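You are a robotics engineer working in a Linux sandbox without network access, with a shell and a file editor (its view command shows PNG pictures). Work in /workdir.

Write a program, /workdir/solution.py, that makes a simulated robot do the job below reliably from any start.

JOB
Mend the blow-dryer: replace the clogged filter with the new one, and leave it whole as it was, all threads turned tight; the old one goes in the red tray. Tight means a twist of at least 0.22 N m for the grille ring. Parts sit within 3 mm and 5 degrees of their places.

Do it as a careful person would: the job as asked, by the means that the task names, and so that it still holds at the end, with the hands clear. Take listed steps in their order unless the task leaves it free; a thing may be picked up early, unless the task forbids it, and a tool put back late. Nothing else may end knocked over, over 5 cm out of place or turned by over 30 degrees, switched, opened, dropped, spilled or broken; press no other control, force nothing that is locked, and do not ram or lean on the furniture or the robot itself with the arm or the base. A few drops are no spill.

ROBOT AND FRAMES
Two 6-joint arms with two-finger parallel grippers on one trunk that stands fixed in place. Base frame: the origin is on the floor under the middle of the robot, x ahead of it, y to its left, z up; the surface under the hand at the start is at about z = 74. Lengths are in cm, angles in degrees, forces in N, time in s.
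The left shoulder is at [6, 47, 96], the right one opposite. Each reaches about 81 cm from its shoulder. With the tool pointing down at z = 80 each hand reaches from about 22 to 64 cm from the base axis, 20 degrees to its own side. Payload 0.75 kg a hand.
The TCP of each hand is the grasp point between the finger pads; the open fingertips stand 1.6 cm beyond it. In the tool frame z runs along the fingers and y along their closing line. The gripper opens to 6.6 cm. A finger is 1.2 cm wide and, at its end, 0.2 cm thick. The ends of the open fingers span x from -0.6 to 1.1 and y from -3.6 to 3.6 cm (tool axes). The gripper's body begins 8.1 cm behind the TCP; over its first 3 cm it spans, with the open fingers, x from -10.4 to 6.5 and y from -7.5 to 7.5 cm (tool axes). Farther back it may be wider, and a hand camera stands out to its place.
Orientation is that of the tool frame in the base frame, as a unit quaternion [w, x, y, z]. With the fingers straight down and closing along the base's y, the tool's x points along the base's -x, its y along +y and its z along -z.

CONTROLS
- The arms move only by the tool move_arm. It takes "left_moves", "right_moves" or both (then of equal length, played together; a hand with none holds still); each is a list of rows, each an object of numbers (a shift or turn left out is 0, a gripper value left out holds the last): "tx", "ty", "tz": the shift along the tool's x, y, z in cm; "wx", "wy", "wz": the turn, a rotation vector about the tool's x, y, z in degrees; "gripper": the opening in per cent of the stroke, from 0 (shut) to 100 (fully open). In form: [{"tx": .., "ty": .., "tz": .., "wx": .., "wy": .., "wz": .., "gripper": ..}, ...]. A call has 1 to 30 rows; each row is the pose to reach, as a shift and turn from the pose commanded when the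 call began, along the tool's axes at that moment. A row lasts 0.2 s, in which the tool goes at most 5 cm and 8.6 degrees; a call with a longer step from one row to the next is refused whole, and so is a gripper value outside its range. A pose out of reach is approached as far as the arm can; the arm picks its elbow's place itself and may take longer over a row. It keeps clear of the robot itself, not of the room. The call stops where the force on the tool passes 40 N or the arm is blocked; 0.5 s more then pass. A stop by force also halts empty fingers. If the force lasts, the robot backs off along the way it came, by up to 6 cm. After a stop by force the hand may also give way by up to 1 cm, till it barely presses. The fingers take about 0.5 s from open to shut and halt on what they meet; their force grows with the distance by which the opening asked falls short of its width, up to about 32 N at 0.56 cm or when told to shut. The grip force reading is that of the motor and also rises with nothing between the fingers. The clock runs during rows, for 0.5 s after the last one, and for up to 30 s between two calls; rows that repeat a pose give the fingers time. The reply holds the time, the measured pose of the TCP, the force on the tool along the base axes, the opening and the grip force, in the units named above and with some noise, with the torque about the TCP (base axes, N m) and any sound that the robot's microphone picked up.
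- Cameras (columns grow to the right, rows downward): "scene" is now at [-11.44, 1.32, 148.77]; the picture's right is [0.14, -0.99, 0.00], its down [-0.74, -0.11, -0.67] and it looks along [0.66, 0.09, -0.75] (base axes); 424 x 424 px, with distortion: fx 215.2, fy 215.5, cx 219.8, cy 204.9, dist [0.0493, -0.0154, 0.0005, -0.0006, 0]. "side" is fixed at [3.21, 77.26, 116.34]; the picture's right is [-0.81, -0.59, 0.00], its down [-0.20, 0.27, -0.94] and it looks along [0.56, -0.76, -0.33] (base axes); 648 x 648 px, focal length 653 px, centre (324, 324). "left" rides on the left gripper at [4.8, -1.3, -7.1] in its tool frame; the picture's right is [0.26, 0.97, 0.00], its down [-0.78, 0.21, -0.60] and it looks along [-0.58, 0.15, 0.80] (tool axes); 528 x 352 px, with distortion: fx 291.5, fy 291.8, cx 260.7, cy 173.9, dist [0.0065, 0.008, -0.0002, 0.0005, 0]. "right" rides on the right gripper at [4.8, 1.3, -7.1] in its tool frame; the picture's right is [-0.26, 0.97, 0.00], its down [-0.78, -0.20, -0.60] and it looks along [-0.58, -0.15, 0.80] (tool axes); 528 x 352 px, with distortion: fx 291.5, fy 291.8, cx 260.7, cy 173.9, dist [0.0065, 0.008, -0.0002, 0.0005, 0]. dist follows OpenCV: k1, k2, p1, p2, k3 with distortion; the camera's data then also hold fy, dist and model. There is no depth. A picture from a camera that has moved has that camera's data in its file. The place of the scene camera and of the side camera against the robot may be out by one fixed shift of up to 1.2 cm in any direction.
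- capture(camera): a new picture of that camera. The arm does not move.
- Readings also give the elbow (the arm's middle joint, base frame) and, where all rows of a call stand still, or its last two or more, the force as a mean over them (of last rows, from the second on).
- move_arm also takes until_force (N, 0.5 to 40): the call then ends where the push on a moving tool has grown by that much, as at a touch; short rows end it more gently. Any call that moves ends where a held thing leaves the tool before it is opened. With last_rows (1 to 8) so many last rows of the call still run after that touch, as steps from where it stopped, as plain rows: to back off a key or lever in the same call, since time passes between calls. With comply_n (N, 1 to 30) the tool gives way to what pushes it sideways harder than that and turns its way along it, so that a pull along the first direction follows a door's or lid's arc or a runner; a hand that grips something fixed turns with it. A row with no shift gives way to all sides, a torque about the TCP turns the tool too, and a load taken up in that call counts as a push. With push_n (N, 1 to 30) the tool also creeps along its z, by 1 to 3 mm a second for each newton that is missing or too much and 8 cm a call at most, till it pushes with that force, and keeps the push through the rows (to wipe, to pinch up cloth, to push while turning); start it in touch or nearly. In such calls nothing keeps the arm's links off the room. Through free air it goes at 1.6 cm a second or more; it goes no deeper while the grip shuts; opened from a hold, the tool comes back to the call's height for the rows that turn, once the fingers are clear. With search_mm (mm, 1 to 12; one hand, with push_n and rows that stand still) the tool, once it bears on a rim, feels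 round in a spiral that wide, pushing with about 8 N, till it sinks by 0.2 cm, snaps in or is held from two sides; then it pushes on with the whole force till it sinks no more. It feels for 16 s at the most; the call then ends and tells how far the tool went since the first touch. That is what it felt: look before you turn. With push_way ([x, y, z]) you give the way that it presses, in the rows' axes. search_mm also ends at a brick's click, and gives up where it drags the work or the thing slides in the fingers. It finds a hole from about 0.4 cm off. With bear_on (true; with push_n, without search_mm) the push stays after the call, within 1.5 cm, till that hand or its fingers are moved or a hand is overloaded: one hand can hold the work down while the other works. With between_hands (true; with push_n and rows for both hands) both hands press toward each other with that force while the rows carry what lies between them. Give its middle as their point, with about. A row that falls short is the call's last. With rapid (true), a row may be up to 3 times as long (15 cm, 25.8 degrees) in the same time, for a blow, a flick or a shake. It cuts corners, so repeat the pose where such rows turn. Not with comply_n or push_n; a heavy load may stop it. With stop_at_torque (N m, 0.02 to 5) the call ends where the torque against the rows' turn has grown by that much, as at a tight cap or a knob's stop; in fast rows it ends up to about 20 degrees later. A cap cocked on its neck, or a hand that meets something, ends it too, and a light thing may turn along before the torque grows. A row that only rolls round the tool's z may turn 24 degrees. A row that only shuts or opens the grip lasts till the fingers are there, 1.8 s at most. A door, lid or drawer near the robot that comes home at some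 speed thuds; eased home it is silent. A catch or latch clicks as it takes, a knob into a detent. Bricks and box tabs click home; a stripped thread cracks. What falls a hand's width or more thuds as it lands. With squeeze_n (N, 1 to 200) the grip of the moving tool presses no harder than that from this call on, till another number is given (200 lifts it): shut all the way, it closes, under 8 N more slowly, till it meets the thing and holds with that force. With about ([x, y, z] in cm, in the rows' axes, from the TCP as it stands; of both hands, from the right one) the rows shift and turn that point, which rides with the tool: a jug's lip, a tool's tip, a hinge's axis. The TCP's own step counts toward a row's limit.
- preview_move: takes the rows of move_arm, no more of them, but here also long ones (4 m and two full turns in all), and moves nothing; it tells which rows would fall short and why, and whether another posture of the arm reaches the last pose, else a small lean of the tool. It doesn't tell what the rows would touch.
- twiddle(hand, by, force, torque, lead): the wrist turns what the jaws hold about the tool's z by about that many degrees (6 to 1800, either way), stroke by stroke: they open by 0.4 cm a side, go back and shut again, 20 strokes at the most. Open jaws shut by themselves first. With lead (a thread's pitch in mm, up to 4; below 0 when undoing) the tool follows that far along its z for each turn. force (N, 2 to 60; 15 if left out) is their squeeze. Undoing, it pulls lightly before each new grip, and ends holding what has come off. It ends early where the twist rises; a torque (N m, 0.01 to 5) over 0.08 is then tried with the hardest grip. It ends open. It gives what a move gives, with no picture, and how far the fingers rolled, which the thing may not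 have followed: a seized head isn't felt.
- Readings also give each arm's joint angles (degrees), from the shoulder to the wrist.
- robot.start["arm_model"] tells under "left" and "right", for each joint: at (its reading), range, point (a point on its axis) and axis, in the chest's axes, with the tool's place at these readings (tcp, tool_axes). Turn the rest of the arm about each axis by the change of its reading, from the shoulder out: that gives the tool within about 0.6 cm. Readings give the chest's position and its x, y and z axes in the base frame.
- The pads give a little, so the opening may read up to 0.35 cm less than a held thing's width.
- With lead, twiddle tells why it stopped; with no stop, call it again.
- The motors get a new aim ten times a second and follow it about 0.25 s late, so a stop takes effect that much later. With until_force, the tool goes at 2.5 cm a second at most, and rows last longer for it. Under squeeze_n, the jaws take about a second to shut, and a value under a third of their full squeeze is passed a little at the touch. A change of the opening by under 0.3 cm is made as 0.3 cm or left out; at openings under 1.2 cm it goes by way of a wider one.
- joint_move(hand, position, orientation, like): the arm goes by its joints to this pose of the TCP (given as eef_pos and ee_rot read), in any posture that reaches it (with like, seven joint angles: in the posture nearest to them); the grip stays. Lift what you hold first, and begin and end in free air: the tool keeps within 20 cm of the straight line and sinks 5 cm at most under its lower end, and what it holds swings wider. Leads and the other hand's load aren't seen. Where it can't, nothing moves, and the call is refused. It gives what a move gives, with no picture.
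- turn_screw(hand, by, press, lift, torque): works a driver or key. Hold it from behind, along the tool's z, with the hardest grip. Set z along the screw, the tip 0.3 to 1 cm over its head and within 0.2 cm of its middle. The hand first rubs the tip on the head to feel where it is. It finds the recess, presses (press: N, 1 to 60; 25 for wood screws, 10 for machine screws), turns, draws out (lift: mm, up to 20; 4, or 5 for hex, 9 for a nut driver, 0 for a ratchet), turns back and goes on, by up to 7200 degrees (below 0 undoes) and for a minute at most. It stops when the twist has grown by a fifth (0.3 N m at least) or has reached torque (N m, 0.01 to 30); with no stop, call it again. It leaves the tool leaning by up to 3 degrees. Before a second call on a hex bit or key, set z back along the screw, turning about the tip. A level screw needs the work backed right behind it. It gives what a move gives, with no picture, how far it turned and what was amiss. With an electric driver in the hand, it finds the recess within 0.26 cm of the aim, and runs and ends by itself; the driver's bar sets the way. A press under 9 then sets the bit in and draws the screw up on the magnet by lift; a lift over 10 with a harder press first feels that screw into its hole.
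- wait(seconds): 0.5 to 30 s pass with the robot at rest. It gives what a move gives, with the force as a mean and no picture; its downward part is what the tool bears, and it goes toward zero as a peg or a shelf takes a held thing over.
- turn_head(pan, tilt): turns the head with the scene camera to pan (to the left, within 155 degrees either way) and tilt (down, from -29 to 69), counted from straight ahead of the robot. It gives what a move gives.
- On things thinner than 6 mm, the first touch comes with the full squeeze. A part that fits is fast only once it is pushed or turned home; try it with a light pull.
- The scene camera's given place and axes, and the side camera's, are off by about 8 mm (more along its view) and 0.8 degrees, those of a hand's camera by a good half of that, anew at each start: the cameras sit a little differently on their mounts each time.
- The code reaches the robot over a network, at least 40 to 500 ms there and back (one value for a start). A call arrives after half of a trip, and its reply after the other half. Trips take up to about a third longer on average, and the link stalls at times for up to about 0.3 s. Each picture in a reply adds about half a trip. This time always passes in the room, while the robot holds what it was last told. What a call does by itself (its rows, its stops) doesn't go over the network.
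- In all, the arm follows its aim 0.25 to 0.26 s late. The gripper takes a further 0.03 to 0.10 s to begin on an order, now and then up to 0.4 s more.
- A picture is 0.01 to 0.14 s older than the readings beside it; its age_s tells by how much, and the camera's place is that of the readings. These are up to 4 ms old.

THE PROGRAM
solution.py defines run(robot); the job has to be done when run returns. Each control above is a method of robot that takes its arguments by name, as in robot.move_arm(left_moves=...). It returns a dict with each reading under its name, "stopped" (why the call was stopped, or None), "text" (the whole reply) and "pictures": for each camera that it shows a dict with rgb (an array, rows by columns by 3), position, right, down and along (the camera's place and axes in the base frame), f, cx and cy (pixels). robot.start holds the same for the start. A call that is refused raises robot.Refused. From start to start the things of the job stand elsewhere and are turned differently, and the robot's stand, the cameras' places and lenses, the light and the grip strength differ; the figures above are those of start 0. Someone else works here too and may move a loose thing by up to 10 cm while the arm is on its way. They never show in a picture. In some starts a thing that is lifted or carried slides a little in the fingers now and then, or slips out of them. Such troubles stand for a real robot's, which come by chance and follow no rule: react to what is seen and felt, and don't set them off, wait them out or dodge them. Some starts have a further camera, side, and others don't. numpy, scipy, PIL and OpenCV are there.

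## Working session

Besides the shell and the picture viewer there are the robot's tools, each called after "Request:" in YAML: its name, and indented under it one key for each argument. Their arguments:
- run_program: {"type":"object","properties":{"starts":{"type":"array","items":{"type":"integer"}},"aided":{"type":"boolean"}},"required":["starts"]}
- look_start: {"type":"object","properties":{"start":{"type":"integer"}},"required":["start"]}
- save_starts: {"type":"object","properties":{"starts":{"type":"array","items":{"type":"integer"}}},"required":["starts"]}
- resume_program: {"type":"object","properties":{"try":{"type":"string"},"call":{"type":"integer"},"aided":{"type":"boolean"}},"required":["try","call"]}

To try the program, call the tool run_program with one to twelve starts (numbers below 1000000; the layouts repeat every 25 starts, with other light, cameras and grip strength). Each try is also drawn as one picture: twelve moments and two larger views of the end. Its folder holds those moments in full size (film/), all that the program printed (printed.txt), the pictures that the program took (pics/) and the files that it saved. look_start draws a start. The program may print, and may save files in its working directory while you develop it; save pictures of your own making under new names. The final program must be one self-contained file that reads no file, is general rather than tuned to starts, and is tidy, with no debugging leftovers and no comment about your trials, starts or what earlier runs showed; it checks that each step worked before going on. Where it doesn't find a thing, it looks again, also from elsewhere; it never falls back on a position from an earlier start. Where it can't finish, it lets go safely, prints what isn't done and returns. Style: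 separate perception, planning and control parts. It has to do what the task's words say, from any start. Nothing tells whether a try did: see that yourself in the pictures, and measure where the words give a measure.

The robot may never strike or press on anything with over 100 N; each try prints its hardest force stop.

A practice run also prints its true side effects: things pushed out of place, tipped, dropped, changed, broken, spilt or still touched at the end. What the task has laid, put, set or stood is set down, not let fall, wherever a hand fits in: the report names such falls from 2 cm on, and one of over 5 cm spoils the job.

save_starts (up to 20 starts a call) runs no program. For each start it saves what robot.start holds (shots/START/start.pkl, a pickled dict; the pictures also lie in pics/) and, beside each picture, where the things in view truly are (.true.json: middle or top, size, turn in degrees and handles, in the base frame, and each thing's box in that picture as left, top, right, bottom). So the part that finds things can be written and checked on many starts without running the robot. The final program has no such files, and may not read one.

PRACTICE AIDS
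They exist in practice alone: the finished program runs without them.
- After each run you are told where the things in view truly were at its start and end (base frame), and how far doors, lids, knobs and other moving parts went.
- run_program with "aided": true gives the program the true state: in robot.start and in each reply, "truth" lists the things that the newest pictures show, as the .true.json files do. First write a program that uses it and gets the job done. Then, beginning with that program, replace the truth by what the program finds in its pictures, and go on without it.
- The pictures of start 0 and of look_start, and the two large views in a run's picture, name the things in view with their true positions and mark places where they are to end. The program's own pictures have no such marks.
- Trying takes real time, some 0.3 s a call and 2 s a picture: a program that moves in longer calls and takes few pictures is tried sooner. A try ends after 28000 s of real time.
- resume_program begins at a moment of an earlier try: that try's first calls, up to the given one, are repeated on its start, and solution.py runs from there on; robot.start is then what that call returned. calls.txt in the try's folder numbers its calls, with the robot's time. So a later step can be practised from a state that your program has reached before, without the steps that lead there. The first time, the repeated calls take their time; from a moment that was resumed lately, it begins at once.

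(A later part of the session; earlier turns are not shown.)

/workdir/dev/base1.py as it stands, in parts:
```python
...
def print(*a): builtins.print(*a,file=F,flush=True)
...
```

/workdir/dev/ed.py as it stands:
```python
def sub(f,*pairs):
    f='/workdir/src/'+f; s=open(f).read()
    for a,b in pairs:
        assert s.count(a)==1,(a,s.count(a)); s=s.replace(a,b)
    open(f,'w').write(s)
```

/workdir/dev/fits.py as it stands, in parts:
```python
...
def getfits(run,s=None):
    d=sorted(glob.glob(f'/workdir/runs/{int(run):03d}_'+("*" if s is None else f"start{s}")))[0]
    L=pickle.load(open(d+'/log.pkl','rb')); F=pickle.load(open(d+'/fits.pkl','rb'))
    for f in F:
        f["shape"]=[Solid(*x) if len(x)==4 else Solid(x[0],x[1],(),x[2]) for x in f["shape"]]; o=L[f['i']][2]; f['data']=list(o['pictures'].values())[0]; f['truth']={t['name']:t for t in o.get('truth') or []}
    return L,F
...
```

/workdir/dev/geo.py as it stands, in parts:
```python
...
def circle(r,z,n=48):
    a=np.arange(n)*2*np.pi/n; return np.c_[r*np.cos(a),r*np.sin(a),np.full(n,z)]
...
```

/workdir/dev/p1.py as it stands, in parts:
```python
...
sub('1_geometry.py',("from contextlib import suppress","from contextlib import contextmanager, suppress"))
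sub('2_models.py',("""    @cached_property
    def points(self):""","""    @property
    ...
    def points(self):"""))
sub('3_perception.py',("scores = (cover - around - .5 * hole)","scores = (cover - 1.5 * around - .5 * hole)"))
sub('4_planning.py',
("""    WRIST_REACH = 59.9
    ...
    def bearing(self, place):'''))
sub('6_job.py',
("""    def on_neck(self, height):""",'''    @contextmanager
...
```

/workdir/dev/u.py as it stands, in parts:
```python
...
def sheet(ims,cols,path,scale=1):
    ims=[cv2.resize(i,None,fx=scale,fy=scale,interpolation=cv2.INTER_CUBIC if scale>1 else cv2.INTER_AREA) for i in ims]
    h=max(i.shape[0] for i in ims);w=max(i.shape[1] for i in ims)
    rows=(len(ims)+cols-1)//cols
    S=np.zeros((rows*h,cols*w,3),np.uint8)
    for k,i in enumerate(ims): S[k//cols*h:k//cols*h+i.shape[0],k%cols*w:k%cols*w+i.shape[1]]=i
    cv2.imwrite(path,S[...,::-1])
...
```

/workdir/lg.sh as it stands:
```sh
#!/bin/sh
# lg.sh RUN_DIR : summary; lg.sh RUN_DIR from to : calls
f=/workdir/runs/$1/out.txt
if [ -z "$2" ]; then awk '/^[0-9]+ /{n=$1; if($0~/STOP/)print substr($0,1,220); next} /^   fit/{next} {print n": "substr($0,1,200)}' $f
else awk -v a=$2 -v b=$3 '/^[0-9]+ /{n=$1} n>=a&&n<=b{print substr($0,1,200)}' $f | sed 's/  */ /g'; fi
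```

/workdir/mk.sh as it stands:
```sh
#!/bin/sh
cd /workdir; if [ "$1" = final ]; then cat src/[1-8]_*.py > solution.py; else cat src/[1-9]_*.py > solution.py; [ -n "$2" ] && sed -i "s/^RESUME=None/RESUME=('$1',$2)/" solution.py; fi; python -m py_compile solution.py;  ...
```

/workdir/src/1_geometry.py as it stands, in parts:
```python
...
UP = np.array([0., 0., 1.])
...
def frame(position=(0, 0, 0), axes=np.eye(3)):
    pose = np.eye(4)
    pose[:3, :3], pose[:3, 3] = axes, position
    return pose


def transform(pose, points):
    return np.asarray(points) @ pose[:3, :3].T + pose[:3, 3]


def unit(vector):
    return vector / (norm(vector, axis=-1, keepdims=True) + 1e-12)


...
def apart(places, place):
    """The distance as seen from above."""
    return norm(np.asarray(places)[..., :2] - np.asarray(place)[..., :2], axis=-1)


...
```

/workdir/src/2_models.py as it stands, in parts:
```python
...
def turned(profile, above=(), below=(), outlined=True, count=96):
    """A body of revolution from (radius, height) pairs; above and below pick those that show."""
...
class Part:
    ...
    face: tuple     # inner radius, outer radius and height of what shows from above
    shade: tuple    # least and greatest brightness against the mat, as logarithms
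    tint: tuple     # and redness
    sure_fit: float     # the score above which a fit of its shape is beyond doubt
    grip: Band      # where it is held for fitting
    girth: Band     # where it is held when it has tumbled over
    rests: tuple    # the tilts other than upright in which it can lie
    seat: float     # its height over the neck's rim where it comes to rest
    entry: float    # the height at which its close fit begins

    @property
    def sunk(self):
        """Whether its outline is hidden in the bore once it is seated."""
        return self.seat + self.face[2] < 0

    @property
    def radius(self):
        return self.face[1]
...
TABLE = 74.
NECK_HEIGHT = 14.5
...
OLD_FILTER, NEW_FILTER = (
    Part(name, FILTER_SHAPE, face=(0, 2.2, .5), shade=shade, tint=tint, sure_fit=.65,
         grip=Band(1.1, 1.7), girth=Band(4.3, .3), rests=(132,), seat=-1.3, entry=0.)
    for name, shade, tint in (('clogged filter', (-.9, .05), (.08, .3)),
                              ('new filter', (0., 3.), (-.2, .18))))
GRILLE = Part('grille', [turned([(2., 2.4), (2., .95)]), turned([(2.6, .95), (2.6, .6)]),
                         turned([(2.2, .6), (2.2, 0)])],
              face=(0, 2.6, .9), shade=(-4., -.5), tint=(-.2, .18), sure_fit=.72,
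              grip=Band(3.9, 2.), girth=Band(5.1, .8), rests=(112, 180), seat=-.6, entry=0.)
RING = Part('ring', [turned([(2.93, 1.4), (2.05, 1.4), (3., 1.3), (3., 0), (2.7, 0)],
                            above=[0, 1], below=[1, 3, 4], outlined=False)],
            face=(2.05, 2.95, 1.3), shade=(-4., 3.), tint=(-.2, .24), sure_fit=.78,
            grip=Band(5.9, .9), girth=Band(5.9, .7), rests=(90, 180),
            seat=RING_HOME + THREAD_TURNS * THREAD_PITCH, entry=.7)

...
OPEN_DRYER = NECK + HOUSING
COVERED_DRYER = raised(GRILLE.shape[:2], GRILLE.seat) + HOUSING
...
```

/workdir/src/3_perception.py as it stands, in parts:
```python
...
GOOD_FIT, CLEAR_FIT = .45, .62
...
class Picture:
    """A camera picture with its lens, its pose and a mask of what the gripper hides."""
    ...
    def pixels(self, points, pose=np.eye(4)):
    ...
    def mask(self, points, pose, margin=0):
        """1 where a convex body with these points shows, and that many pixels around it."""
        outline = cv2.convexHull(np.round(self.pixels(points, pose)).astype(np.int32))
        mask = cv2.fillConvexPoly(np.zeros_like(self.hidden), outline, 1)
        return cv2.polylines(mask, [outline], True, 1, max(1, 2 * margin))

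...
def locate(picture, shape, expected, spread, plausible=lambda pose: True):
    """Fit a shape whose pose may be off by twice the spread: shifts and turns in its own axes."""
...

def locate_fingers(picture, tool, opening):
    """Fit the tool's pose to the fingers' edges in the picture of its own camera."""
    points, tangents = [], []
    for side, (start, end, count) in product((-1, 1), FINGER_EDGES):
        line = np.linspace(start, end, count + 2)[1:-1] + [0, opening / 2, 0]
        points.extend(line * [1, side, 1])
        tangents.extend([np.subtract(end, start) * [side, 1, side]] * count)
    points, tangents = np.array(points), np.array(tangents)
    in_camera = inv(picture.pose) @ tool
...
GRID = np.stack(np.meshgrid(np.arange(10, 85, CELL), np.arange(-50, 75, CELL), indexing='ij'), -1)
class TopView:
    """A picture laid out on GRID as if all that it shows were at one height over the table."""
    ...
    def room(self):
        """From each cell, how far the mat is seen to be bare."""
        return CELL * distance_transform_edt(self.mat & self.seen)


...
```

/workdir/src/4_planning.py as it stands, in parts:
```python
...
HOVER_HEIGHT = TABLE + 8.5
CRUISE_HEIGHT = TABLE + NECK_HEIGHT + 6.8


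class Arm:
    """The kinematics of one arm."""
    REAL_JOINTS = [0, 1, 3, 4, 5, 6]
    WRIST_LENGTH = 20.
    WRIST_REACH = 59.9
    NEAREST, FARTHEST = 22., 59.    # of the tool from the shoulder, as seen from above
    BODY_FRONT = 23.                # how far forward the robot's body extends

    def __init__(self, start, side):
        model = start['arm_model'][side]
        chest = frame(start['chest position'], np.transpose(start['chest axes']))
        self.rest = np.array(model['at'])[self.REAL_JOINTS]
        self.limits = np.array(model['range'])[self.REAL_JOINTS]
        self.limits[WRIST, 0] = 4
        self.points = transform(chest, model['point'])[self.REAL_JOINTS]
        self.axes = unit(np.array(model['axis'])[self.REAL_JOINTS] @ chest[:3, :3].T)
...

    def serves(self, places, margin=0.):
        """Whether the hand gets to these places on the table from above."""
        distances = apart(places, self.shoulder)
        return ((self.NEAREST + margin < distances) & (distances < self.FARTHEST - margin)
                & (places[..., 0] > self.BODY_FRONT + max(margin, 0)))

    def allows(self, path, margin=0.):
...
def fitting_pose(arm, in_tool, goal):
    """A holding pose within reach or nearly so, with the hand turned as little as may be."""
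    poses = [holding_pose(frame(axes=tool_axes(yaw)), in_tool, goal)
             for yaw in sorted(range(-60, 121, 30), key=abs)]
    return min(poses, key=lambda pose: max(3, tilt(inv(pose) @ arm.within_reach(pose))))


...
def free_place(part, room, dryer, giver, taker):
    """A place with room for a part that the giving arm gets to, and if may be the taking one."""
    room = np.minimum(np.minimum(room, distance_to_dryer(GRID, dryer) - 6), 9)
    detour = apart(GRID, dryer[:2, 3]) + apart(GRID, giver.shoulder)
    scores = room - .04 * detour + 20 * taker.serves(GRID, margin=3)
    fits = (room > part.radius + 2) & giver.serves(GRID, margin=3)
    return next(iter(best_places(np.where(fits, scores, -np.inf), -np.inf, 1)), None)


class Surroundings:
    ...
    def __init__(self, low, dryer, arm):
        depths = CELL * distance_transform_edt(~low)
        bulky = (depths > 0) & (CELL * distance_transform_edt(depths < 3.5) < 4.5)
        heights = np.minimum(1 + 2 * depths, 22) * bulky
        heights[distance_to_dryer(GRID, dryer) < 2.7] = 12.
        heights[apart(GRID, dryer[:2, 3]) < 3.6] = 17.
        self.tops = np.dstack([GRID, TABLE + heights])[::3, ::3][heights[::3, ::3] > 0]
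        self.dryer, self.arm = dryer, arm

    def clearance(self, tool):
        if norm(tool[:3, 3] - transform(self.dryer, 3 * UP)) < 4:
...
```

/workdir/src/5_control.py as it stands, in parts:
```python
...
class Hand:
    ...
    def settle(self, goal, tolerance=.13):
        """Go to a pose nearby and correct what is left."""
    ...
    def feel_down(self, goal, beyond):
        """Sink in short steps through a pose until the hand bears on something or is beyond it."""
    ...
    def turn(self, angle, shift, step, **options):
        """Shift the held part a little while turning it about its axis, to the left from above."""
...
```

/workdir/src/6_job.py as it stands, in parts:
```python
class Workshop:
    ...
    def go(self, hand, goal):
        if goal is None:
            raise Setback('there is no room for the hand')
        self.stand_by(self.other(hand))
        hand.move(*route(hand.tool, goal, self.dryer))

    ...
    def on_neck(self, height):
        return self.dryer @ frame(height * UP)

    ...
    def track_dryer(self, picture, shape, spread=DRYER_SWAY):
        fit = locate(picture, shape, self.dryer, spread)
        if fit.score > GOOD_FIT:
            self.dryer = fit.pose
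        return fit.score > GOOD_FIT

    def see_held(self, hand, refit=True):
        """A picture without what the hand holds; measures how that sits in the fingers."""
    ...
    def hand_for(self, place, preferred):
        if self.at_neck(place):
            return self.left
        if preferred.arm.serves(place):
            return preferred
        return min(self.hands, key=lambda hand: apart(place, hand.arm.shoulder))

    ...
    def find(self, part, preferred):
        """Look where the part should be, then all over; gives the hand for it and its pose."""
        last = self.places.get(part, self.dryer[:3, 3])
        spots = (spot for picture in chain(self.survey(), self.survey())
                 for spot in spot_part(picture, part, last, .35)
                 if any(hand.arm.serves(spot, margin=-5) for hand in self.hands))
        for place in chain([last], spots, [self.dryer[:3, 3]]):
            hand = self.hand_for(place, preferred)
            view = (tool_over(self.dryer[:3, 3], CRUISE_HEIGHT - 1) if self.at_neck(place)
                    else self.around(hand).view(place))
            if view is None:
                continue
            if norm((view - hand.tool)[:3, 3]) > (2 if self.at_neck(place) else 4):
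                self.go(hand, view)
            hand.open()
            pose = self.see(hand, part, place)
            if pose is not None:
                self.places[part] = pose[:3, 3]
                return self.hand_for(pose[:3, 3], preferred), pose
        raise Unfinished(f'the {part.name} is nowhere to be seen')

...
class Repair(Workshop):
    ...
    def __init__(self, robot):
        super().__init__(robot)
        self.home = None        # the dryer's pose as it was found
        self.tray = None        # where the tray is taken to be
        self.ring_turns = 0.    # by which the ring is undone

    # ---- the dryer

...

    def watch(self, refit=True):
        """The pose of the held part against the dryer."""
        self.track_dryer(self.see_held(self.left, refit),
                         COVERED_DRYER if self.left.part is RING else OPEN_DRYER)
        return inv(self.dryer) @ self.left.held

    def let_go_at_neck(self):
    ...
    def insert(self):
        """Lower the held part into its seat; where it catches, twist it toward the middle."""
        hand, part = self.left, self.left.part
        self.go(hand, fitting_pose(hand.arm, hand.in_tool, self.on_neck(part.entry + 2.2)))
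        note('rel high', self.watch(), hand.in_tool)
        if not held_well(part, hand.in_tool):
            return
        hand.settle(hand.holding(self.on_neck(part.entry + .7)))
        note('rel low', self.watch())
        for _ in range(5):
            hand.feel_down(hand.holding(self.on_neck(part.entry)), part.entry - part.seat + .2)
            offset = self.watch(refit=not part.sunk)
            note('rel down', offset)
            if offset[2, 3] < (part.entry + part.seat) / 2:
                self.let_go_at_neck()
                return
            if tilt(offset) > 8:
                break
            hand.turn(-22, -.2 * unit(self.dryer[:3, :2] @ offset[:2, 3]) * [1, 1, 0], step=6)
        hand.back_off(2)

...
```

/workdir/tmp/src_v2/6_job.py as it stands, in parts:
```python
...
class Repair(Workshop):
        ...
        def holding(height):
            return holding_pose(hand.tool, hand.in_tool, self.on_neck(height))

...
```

```bash
cd /workdir/dev && cat > e5.py <<'E'
from ed import sub
sub('2_models.py',
("""    entry: float    # the height at which its close fit begins
""","""    entry: float = 0.   # its height there when the close fit begins,
    mouth: float = 0.   # and how far over its underside that happens
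"""),
("rests=(132,), seat=-1.3, entry=0.)","rests=(132,), seat=-1.3)"),
("seat=-.6, entry=0.)","seat=-.6)"),
("THREAD_PITCH, entry=.7)","THREAD_PITCH, entry=.7, mouth=1.1)"))
sub('3_perception.py',
('''def locate_fingers(''','''def locate_through_ring(picture, ring, dryer):
    """Fit the dryer's pose to the grille's top alone, as it shows in the hole of the held ring."""
    inner, _, height = RING.face
    hole = picture.mask(turned([(inner, height)]).points, ring)
    picture.hidden = cv2.dilate(1 - hole, None, iterations=4)
    return locate(picture, COVERED_DRYER[:1], dryer, (.2, .2, .2, .1, .1, .1))


def locate_fingers('''))
sub('4_planning.py',
("""    NEAREST, FARTHEST = 22., 59.    # of the tool from the shoulder, as seen from above
    BODY_FRONT = 23.                # how far forward the robot's body extends
""","""    NEAREST, FARTHEST = 18., 59.    # of the tool from the shoulder, as seen from above
"""),
("""CRUISE_HEIGHT = TABLE + NECK_HEIGHT + 6.8
""","""CRUISE_HEIGHT = TABLE + NECK_HEIGHT + 6.8
# The robot's own body: a platform, and on it a column at each shoulder.
PLATFORM_FRONT, PLATFORM_HEIGHT, COLUMN_RADIUS = 18.3, 9.5, 11.3
"""),
('''    def serves(self, places, margin=0.):
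        """Whether the hand gets to these places on the table from above."""
        distances = apart(places, self.shoulder)
        return ((self.NEAREST + margin < distances) & (distances < self.FARTHEST - margin)
                & (places[..., 0] > self.BODY_FRONT + max(margin, 0)))
''','''    def leeway(self, places):
        """How far places lie within that part of the table which the hand gets to from above."""
        distances = apart(places, self.shoulder)
        return np.min([distances - self.NEAREST, self.FARTHEST - distances,
                       places[..., 0] - PLATFORM_FRONT - 4.7], axis=0)
'''),
('''    scores = room - .04 * detour + 20 * taker.serves(GRID, margin=3)
    fits = (room > part.radius + 2) & giver.serves(GRID, margin=3)
''','''    giving, taking = giver.leeway(GRID), taker.leeway(GRID)
    scores = room - .04 * detour + 20 * (taking > 3) + .6 * np.minimum(taking, 10)
    fits = (room > part.radius + 2) & (giving > 3)
'''),
('''        heights[apart(GRID, dryer[:2, 3]) < 3.6] = 17.
''','''        heights[apart(GRID, dryer[:2, 3]) < 3.6] = 17.
        heights[GRID[..., 0] < PLATFORM_FRONT + 4] = 0.
        heights[GRID[..., 0] < PLATFORM_FRONT] = PLATFORM_HEIGHT
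        heights[apart(GRID, arm.shoulder) < COLUMN_RADIUS] = 30.
'''))
sub('6_job.py',
("if preferred.arm.serves(place):","if preferred.arm.leeway(place) > 0:"),
("if any(hand.arm.serves(spot, margin=-5) for hand in self.hands))","if any(hand.arm.leeway(spot) > -5 for hand in self.hands))"),
("""        self.ring_turns = 0.    # by which the ring is undone
""","""        self.ring_turns = 0.    # by which the ring is undone
        self.aim = np.zeros(3)  # how far off the dryer's axis the held part has to go
"""),
('''        """The pose of the held part against the dryer."""
        self.track_dryer(self.see_held(self.left, refit),
                         COVERED_DRYER if self.left.part is RING else OPEN_DRYER)
        return inv(self.dryer) @ self.left.held
''','''        """The pose of the held part against its aim: the neck, for the ring the grille's top."""
        hand = self.left
        picture = self.see_held(hand, refit)
        self.track_dryer(picture, COVERED_DRYER if hand.part is RING else OPEN_DRYER)
        if hand.part is RING and (inv(self.dryer) @ hand.held)[2, 3] > RING.entry + .35:
            fit = locate_through_ring(picture, hand.held, self.dryer)
            if fit.score > CLEAR_FIT:
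                self.aim[:2] = (inv(self.dryer) @ fit.pose)[:2, 3]
        return inv(self.over_aim(0)) @ hand.held
'''),
('''    def watch(self''','''    def over_aim(self, height):
        return self.dryer @ frame(self.aim + height * UP)

    def watch(self'''),
('''        self.go(hand, fitting_pose(hand.arm, hand.in_tool, self.on_neck(part.entry + 2.2)))
''','''        self.aim = np.zeros(3)
        self.go(hand, fitting_pose(hand.arm, hand.in_tool, self.over_aim(part.entry + 2.2)))
'''),
("hand.settle(hand.holding(self.on_neck(part.entry + .7)))","hand.settle(hand.holding(self.over_aim(part.entry + .7)))"),
("hand.feel_down(hand.holding(self.on_neck(part.entry)),","hand.feel_down(hand.holding(self.over_aim(part.entry)),"),
('''            hand.turn(-22, -.2 * unit(self.dryer[:3, :2] @ offset[:2, 3]) * [1, 1, 0], step=6)
''','''            miss = self.dryer[:3, :2] @ transform(offset, part.mouth * UP)[:2] * [1, 1, 0]
            hand.turn(-22, -min(norm(miss) + .07, .25) * unit(miss), step=6)
'''))
E
python e5.py; cat > h3.py <<'E'
from fits import *
ims=[]
for run,s in ((20,11),(20,2),(20,4),(20,23)):
    L,F=getfits(run,s); st=L[0][2]; la,ra=Arm(st,'left'),Arm(st,'right')
    D=[f['pose'] for f in F if 'grip_ring' in f['tag']][0]
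    k=0
    for i,l in enumerate(L):
        if l[0].startswith('capture') and 'set_aside' in l[0] and 'scene' in l[2]['pictures']:
            p=Picture(l[2]['pictures']['scene']); v=TopView(p); part=[RING,GRILLE,OLD_FILTER,RING,RING][k]; k+=1
            pl=free_place(part,v.room(),D,la,ra if part is OLD_FILTER else la); print(s,i,part.name,pl,la.leeway(pl),ra.leeway(pl),v.room()[np.all(GRID==pl,-1)])
            I=p.rgb.astype(np.uint8).copy(); cv2.circle(I,tuple(p.pixels(np.r_[pl,TABLE]).astype(int).tolist()),6,(255,0,0),1)
            if k<4: ims.append(cv2.resize(I[90:300,20:340],None,fx=1.5,fy=1.5))
sheet(ims,3,'/workdir/tmp/a.png',1)
E
python h3.py
```

```text
11 48 ring [34.75 27.5 ] 11.75 -20.85012188970032 [13.58]
11 74 grille [33.25 40.5 ] 10.007405552817634 -32.63942910014225 [9.06]
11 101 clogged filter [31.25 -2.75] 3.2055014737115854 8.055706248883972 [9.95]
2 46 ring [36.   20.75] 13.0 -15.081763612916248 [9.17]
2 71 grille [43.75 32.25] 18.476362453501288 -28.768361042006475 [9.]
2 95 clogged filter [31. -3.] 3.093826816710127 7.999999999999999 [8.75]
4 59 ring [33.   25.75] 10.0 -18.59872743801924 [9.06]
4 86 grille [33.75 41.  ] 10.39123984612155 -33.271677669802884 [9.01]
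4 112 clogged filter [31.25 -2.75] 3.2090957234066693 8.052723330878614 [10.25]
4 216 ring [33.75 25.75] 10.75 -18.862860209473425 [10.96]
23 55 ring [36.5 20.5] 13.5 -15.057681573216982 [9.76]
23 79 grille [33.   35.75] 10.0 -28.03084338325121 [9.]
23 106 clogged filter [31. -3.] 3.093826816710127 7.999999999999999 [7.75]
23 237 ring [36.5 20.5] 13.5 -15.057681573216982 [9.76]
```

View /workdir/tmp/a.png

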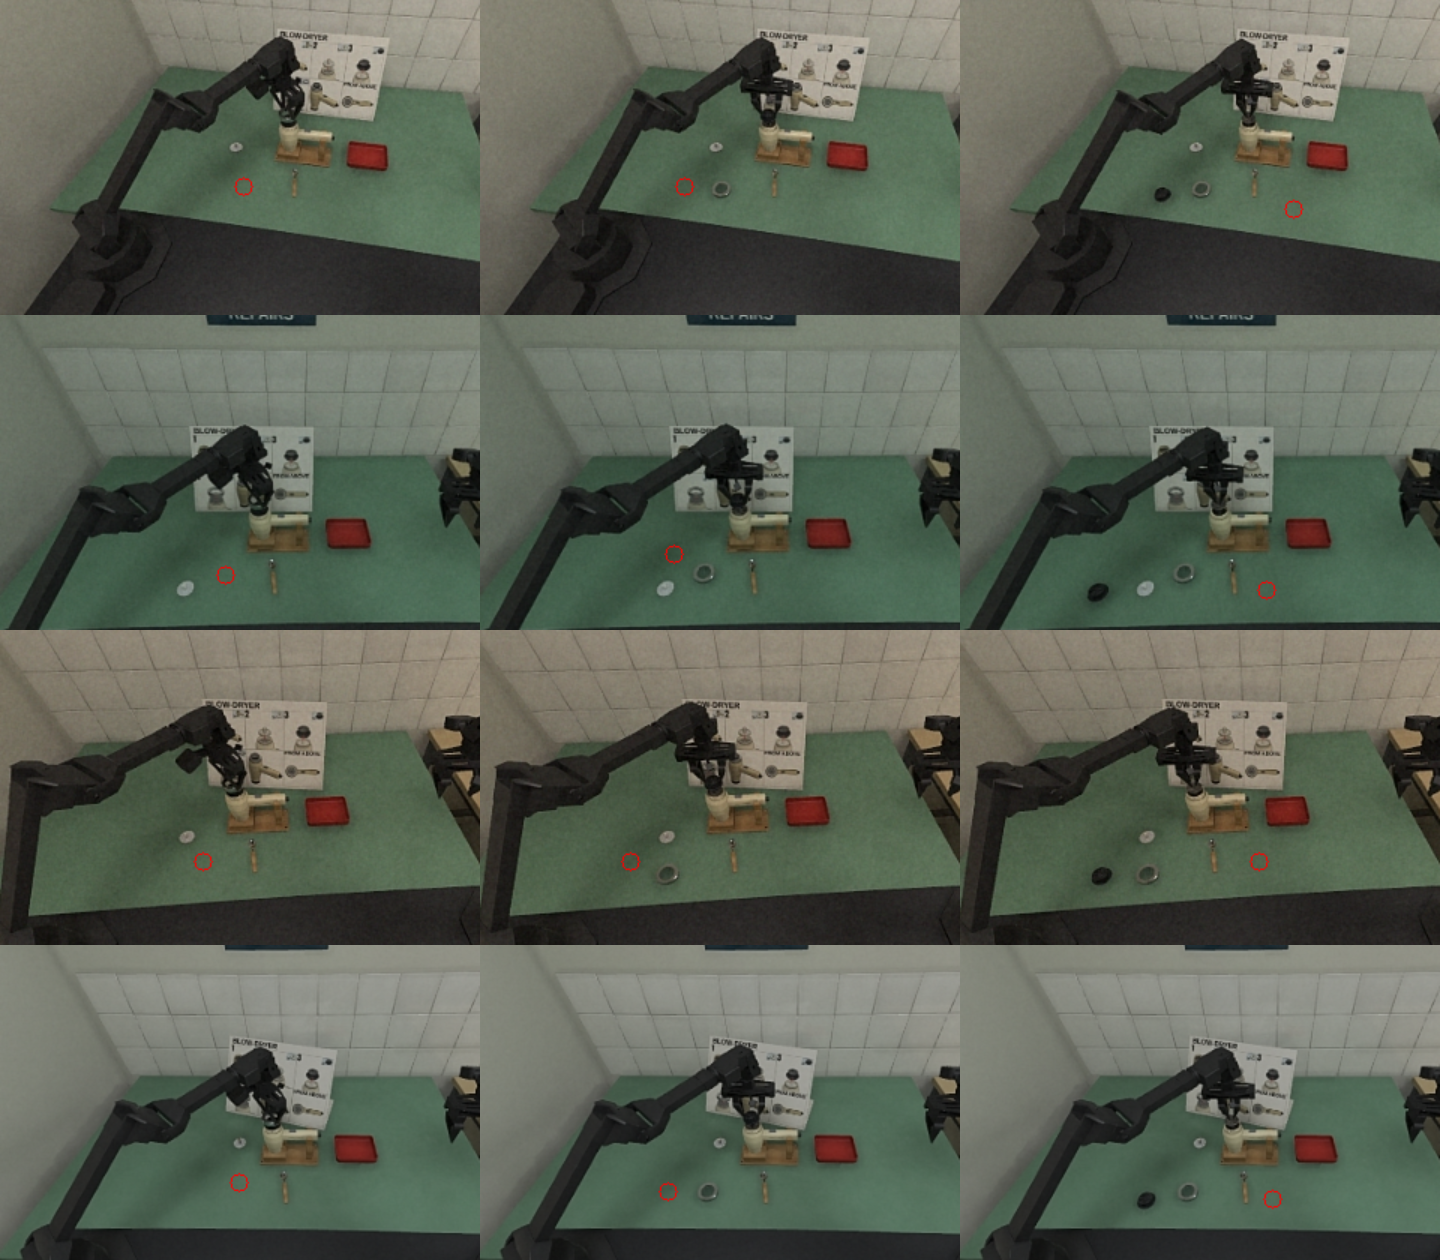

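```bash
cd /workdir && ./mk.sh && df -h /workdir | tail -1 && du -sh runs
```

```text
1614 solution.py
/dev/vda        252G  4.4G   77G   6% /
2.9G	runs
```

Request:
run_program:
  starts: [11,23,104,101,105,119,136,150,166,177]
  aided: true

```text
start 11: the program ran to its end; ended at 460 s after 293 calls; force stops 0; side effects: none; picture: runs/022_start11/film.png
truly, at the start (base frame, cm): new filter middle [52.7, 35.5, 75.2], turned -11.0 degrees; black grille middle [53.1, 15.0, 89.1], turned -90.0 degrees; grille ring middle [53.1, 15.0, 88.4], turned -90.0 degrees; scrap top [55.1, -13.0, 74.4], turned -90.0 degrees; cream dryer housing middle [53.1, 9.4, 81.7], turned -90.0 degrees; wood-handled spoon middle [40.1, 11.0, 74.4], turned -82.0 degrees; red tray middle [55.1, -13.0, 75.3], turned -90.0 degrees
truly, at the end (base frame, cm): new filter middle [53.3, 14.8, 88.7], turned 22.0 degrees; black grille middle [53.5, 14.7, 89.4], turned -106.0 degrees; grille ring middle [53.4, 14.8, 88.7], turned -17.0 degrees; clogged filter middle [53.7, -13.1, 75.6], turned -125.0 degrees; scrap top [55.1, -13.0, 74.4], turned -90.0 degrees; cream dryer housing middle [53.1, 9.4, 81.9], turned -91.0 degrees; wood-handled spoon middle [40.1, 11.0, 74.4], turned -82.0 degrees; red tray middle [55.1, -13.0, 75.3], turned -90.0 degrees
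The dryer is mended, and the clogged filter lies in the tray.

start 23: the program ran to its end; ended at 411 s after 268 calls; force stops 0; side effects: none; picture: runs/022_start23/film.png
truly, at the start (base frame, cm): new filter middle [53.1, 23.7, 75.2], turned 90.0 degrees; black grille middle [48.1, 10.0, 89.1], turned -90.0 degrees; grille ring middle [48.1, 10.0, 88.4], turned -90.0 degrees; scrap top [50.1, -18.0, 74.4], turned -90.0 degrees; cream dryer housing middle [48.1, 4.4, 81.7], turned -90.0 degrees; wood-handled spoon middle [35.1, 6.0, 74.4], turned -82.0 degrees; red tray middle [50.1, -18.0, 75.3], turned -90.0 degrees
truly, at the end (base frame, cm): new filter middle [48.2, 9.8, 88.7], turned 83.0 degrees; black grille middle [48.4, 9.8, 89.4], turned -92.0 degrees; grille ring middle [48.3, 9.8, 88.7], turned 24.0 degrees; clogged filter middle [49.9, -18.9, 75.6], turned -57.0 degrees; scrap top [50.1, -18.0, 74.4], turned -90.0 degrees; red tray middle [50.1, -18.0, 75.3], turned -90.0 degrees; cream dryer housing middle [48.1, 4.4, 81.8], turned -91.0 degrees; wood-handled spoon middle [35.1, 6.0, 74.4], turned -82.0 degrees
Setback: the clogged filter slipped out of the fingers.
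The dryer is mended, and the clogged filter lies in the tray.

start 104: the program ran to its end; ended at 400 s after 271 calls; force stops 0; side effects: none; picture: runs/022_start104/film.png
truly, at the start (base frame, cm): new filter middle [43.3, 32.2, 75.2], turned 160.0 degrees; black grille middle [48.1, 15.0, 89.1], turned -90.0 degrees; grille ring middle [48.1, 15.0, 88.4], turned -90.0 degrees; scrap top [50.1, -13.0, 74.4], turned -90.0 degrees; cream dryer housing middle [48.1, 9.4, 81.7], turned -90.0 degrees; wood-handled spoon middle [35.1, 11.0, 74.4], turned -82.0 degrees; red tray middle [50.1, -13.0, 75.3], turned -90.0 degrees; leaflet middle [73.1, 6.7, 87.3], turned -97.0 degrees
truly, at the end (base frame, cm): new filter middle [48.6, 14.7, 88.7], turned 164.0 degrees; black grille middle [48.6, 14.7, 89.4], turned -78.0 degrees; grille ring middle [48.6, 14.7, 88.7], turned 38.0 degrees; clogged filter middle [49.4, -12.5, 75.6], turned -90.0 degrees; scrap top [50.1, -13.0, 74.4], turned -90.0 degrees; cream dryer housing middle [48.1, 9.3, 81.8], turned -92.0 degrees; wood-handled spoon middle [35.1, 11.0, 74.4], turned -82.0 degrees; red tray middle [50.1, -13.0, 75.3], turned -90.0 degrees
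The dryer is mended, and the clogged filter lies in the tray.

start 101: the program ran to its end; ended at 435 s after 290 calls; force stops 0; side effects: none; picture: runs/022_start101/film.png
truly, at the start (base frame, cm): new filter middle [44.2, 22.4, 75.2], turned 22.0 degrees; black grille middle [48.1, 10.0, 89.1], turned -90.0 degrees; grille ring middle [48.1, 10.0, 88.4], turned -90.0 degrees; scrap top [50.1, -18.0, 74.4], turned -90.0 degrees; cream dryer housing middle [48.1, 4.4, 81.7], turned -90.0 degrees; wood-handled spoon middle [35.1, 6.0, 74.4], turned -82.0 degrees; red tray middle [50.1, -18.0, 75.3], turned -90.0 degrees
truly, at the end (base frame, cm): new filter middle [48.2, 9.7, 88.7], turned 43.0 degrees; black grille middle [48.1, 9.7, 89.4], turned -151.0 degrees; grille ring middle [48.1, 9.7, 88.7], turned 2.0 degrees; clogged filter middle [50.2, -18.4, 75.6], turned 70.0 degrees; scrap top [50.1, -18.0, 74.4], turned -90.0 degrees; red tray middle [50.1, -18.0, 75.3], turned -90.0 degrees; cream dryer housing middle [48.1, 4.3, 81.8], turned -90.0 degrees; wood-handled spoon middle [35.1, 6.0, 74.4], turned -82.0 degrees
Setback: the clogged filter was not where it had been seen.
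The dryer is mended, and the clogged filter lies in the tray.

start 105: the program ran to its end; ended at 369 s after 279 calls; force stops 0; side effects: none; picture: runs/022_start105/film.png
truly, at the start (base frame, cm): new filter middle [42.8, 24.8, 75.2], turned -15.0 degrees; black grille middle [48.1, 10.0, 89.1], turned -90.0 degrees; grille ring middle [48.1, 10.0, 88.4], turned -90.0 degrees; scrap top [50.1, -18.0, 74.4], turned -90.0 degrees; cream dryer housing middle [48.1, 4.4, 81.7], turned -90.0 degrees; wood-handled spoon middle [35.1, 6.0, 74.4], turned -82.0 degrees; red tray middle [50.1, -18.0, 75.3], turned -90.0 degrees
truly, at the end (base frame, cm): new filter middle [48.1, 9.8, 88.7], turned -14.0 degrees; black grille middle [48.1, 9.8, 89.4], turned -90.0 degrees; grille ring middle [48.0, 9.9, 88.7], turned 47.0 degrees; clogged filter middle [50.2, -17.7, 75.6], turned -92.0 degrees; scrap top [50.1, -18.0, 74.4], turned -90.0 degrees; red tray middle [50.1, -18.0, 75.3], turned -90.0 degrees; cream dryer housing middle [48.1, 4.4, 81.9], turned -90.0 degrees; wood-handled spoon middle [35.1, 6.0, 74.4], turned -82.0 degrees
The dryer is mended, and the clogged filter lies in the tray.

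start 119: the program ran to its end; ended at 502 s after 367 calls; force stops 0; side effects: none; picture: runs/022_start119/film.png
truly, at the start (base frame, cm): new filter middle [41.1, 20.1, 75.2], turned 22.0 degrees; black grille middle [53.1, 15.0, 89.1], turned -90.0 degrees; grille ring middle [53.1, 15.0, 88.4], turned -90.0 degrees; scrap top [55.1, -13.0, 74.4], turned -90.0 degrees; cream dryer housing middle [53.1, 9.4, 81.7], turned -90.0 degrees; wood-handled spoon middle [40.1, 11.0, 74.4], turned -82.0 degrees; red tray middle [55.1, -13.0, 75.3], turned -90.0 degrees
truly, at the end (base frame, cm): new filter middle [52.8, 14.7, 88.7], turned -4.0 degrees; black grille middle [52.7, 14.7, 89.4], turned -139.0 degrees; grille ring middle [52.8, 14.7, 88.7], turned -90.0 degrees; clogged filter middle [55.5, -13.8, 75.6], turned -83.0 degrees; scrap top [55.1, -13.0, 74.4], turned -90.0 degrees; cream dryer housing middle [53.1, 9.3, 81.8], turned -89.0 degrees; wood-handled spoon middle [40.1, 11.0, 74.4], turned -82.0 degrees; red tray middle [55.1, -13.0, 75.3], turned -90.0 degrees
Setback: the grille was not where it had been seen.
The dryer is mended, and the clogged filter lies in the tray.

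start 136: the program ran to its end; ended at 549 s after 295 calls; force stops 0; side effects: none; picture: runs/022_start136/film.png
truly, at the start (base frame, cm): new filter middle [52.7, 35.5, 75.2], turned -11.0 degrees; black grille middle [53.1, 15.0, 89.1], turned -90.0 degrees; grille ring middle [53.1, 15.0, 88.4], turned -90.0 degrees; scrap top [55.1, -13.0, 74.4], turned -90.0 degrees; wood-handled spoon middle [40.1, 11.0, 74.4], turned -82.0 degrees; red tray middle [55.1, -13.0, 75.3], turned -90.0 degrees; cream dryer housing middle [53.1, 9.4, 81.7], turned -90.0 degrees
truly, at the end (base frame, cm): new filter middle [53.1, 14.7, 88.7], turned -14.0 degrees; black grille middle [53.1, 14.7, 89.4], turned -91.0 degrees; grille ring middle [53.2, 14.7, 88.7], turned -45.0 degrees; clogged filter middle [54.5, -12.4, 75.6], turned -84.0 degrees; scrap top [55.3, -12.9, 74.4], turned -90.0 degrees; cream dryer housing middle [53.1, 9.3, 81.8], turned -91.0 degrees; wood-handled spoon middle [40.1, 11.0, 74.4], turned -82.0 degrees; red tray middle [55.3, -12.9, 75.3], turned -90.0 degrees
Setback: the fingers missed the grille.
Setback: the grille was not where it had been seen.
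The dryer is mended, and the clogged filter lies in the tray.

start 150: the program ran to its end; ended at 488 s after 287 calls; force stops 0; side effects: none; picture: runs/022_start150/film.png
truly, at the start (base frame, cm): new filter middle [48.6, 36.4, 75.2], turned -75.0 degrees; black grille middle [48.1, 20.0, 89.1], turned -90.0 degrees; grille ring middle [48.1, 20.0, 88.4], turned -90.0 degrees; scrap top [50.1, -8.0, 74.4], turned -90.0 degrees; cream dryer housing middle [48.1, 14.4, 81.7], turned -90.0 degrees; red tray middle [50.1, -8.0, 75.3], turned -90.0 degrees; wood-handled spoon middle [35.1, 16.0, 74.4], turned -82.0 degrees
truly, at the end (base frame, cm): new filter middle [48.3, 19.8, 88.7], turned -77.0 degrees; black grille middle [48.2, 19.7, 89.4], turned -98.0 degrees; grille ring middle [48.2, 19.7, 88.7], turned 25.0 degrees; clogged filter middle [50.6, -8.0, 75.6], turned -158.0 degrees; scrap top [50.2, -7.9, 74.4], turned -90.0 degrees; cream dryer housing middle [48.1, 14.3, 81.8], turned -91.0 degrees; wood-handled spoon middle [35.1, 16.0, 74.4], turned -82.0 degrees; red tray middle [50.2, -7.9, 75.3], turned -90.0 degrees
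The dryer is mended, and the clogged filter lies in the tray.

start 166: the program ran to its end; ended at 470 s after 289 calls; force stops 0; side effects: none; picture: runs/022_start166/film.png
truly, at the start (base frame, cm): new filter middle [48.0, 21.6, 75.2], turned 98.0 degrees; black grille middle [48.1, 10.0, 89.1], turned -90.0 degrees; grille ring middle [48.1, 10.0, 88.4], turned -90.0 degrees; scrap top [50.1, -18.0, 74.4], turned -90.0 degrees; wood-handled spoon middle [35.1, 6.0, 74.4], turned -82.0 degrees; cream dryer housing middle [48.1, 4.4, 81.7], turned -90.0 degrees; red tray middle [50.1, -18.0, 75.3], turned -90.0 degrees
truly, at the end (base frame, cm): new filter middle [48.3, 9.7, 88.7], turned 9.0 degrees; black grille middle [48.3, 9.6, 89.4], turned -98.0 degrees; grille ring middle [48.4, 9.7, 88.7], turned 25.0 degrees; clogged filter middle [49.9, -18.3, 75.6], turned -97.0 degrees; scrap top [50.1, -18.0, 74.4], turned -90.0 degrees; red tray middle [50.1, -18.0, 75.3], turned -90.0 degrees; cream dryer housing middle [48.1, 4.3, 81.8], turned -91.0 degrees; wood-handled spoon middle [35.1, 6.0, 74.4], turned -82.0 degrees
The dryer is mended, and the clogged filter lies in the tray.

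start 177: the program ran to its end; ended at 473 s after 266 calls; force stops 0; side effects: none; picture: runs/022_start177/film.png
truly, at the start (base frame, cm): new filter middle [31.8, 30.4, 75.2], turned 17.0 degrees; black grille middle [48.1, 10.0, 89.1], turned -90.0 degrees; grille ring middle [48.1, 10.0, 88.4], turned -90.0 degrees; scrap top [50.1, -18.0, 74.4], turned -90.0 degrees; cream dryer housing middle [48.1, 4.4, 81.7], turned -90.0 degrees; wood-handled spoon middle [35.1, 6.0, 74.4], turned -82.0 degrees; red tray middle [50.1, -18.0, 75.3], turned -90.0 degrees
truly, at the end (base frame, cm): new filter middle [48.6, 9.7, 88.7], turned 23.0 degrees; black grille middle [48.6, 9.7, 89.4], turned -92.0 degrees; grille ring middle [48.6, 9.7, 88.7], turned 56.0 degrees; clogged filter middle [50.3, -18.4, 75.6], turned -92.0 degrees; scrap top [50.1, -18.0, 74.4], turned -90.0 degrees; red tray middle [50.1, -18.0, 75.3], turned -90.0 degrees; cream dryer housing middle [48.1, 4.3, 81.8], turned -92.0 degrees; wood-handled spoon middle [35.1, 6.0, 74.4], turned -82.0 degrees
The dryer is mended, and the clogged filter lies in the tray.
```

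```bash
cd /workdir; for s in 11 23 104 101 105 119 136 150 166 177; do echo == $s; ./lg.sh 022_start$s | awk '/put in the new/{p=1} /STEP put the clog/{p=0} p' | grep -E "rel down|rel high|SETB|turns -" | cut -c1-62 | sed 's/rel high.*/H/; s/rel down//; s/tilt//; s/  */ /g' | tr '\n' ' '; echo; done
```

```text
== 11
128: H 136: [ 0.05 -0.03 -1.15] [-0.4 -0.3] 153: H 160: [ 0.08 0.03 -0.61] [-1.5 1.5] 178: H 184: [ 0.14 -0.14 0.84] [-0.1 1. ] 186: [-0.19 0.03 0.69] [2.9 0.8] 191: [-0.1 -0.01 -0.09] [ 2.7 -1.7] 241: turns -0.071149581867657 twist 0.56 
== 23
126: H 136: [-0.03 0.06 -1.12] [1.2 1.6] 155: H 165: [ 0.06 0.01 -0.67] [-0.9 0.8] 182: H 189: [-0.01 0.06 0.21] [0.9 2.3] 192: [-0.13 -0.06 -0.19] [-0.5 0.9] 232: turns -0.007841060001966872 twist 0.51 
== 104
124: H 138: [-0.05 0.1 -1.18] [0.9 0.6] 157: H 167: [ 0.07 -0. -0.59] [ 0.5 -0.4] 186: H 193: [-0.1 -0.01 -0.24] [-0.4 -0.1] 238: turns -0.028621794334652822 twist 0.55 
== 101
127: H 135: [ 0.04 0.03 -1.11] [0.4 1.2] 154: H 163: [-0.03 0.03 -0.01] [-1.5 0.4] 166: [ 0.11 -0.09 -0.1 ] [-1.7 -1.4] 169: [-0.13 -0.08 -0.53] [-0.7 0.3] 191: H 196: [ 0.03 -0.02 0.76] [2.1 1.8] 198: [ 0.05 -0.06 0.8 ] [2. 2.] 203: [ 0. 0.08 -0.2 ] [2.7 1.3] 250: turns -0.03751582854897886 twist 0.52 
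== 105
126: H 137: [ 0. -0.04 -1.18] [-0.5 1.4] 155: H 164: [ 0.07 -0.1 -0.66] [-0.9 0.6] 182: H 192: [-0.14 0.08 -0.25] [0.2 0.2] 240: turns -0.05784185508617126 twist 0.59 
== 119
128: H 141: [-0.14 0.02 -1.17] [0.5 1.1] 150: SETBACK the grille was not where it had been seen 165: H 176: [ 0.04 0.12 -0.56] [ 1.6 -0.1] 192: H 200: [0.04 0.05 0.75] [-1.2 0.9] 203: [-0.14 -0.07 0.47] [1.8 7.9] 206: H 215: [0.07 0.12 0.81] [0.4 0.3] 218: [0.17 0.03 0.85] [3.7 4.4] 221: [-0.09 0.06 0.51] [11.8 7.6] 245: H 253: [-0.07 -0.08 0.65] [ 0.3 -5.1] 255: [0.08 0.04 0.51] [ -1.6 -11.5] 258: H 267: [-0.12 0.02 0.01] [1.6 1. ] 311: turns -0.041131310118645306 twist 0.53 
== 136
141: H 150: [-0.07 0.07 -1.12] [1.1 0.9] 159: SETBACK the grille was not where it had been seen 178: H 186: [ 0.03 0.1 -0.52] [1. 0.] 205: H 213: [-0.04 -0.09 -0.23] [-0.5 0.3] 258: turns -0.026354755697485053 twist 0.59 
== 150
125: H 136: [-0. 0.02 -1.18] [0.1 0.7] 154: H 181: H 186: [ 0.09 0.06 -0.11] [ 0.9 -2.2] 189: [-0.05 -0.04 -0.53] [0.3 0.2] 205: H 213: [ 0. 0.01 -0.22] [-0. 0.2] 253: turns -0.019533035536069263 twist 0.6 
== 166
136: H 145: [-0.01 0.02 -1.18] [0.1 1.4] 163: H 173: [-0.02 0.02 -0.13] [ 1.3 -1.4] 176: [ 0.02 -0.04 -0.37] [ 1. -1.8] 194: H 201: [ 0.01 -0.01 -0.25] [-0.1 0.3] 250: turns -0.04774183872773216 twist 0.51 
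== 177
128: H 138: [-0.13 0.06 -1.2 ] [0.8 2.3] 156: H 163: [ 0. 0.03 -0.56] [0.9 1.4] 182: H 189: [-0.06 -0.07 -0.31] [-0.4 0.1] 234: turns -0.01165081474876737 twist 0.54 
```

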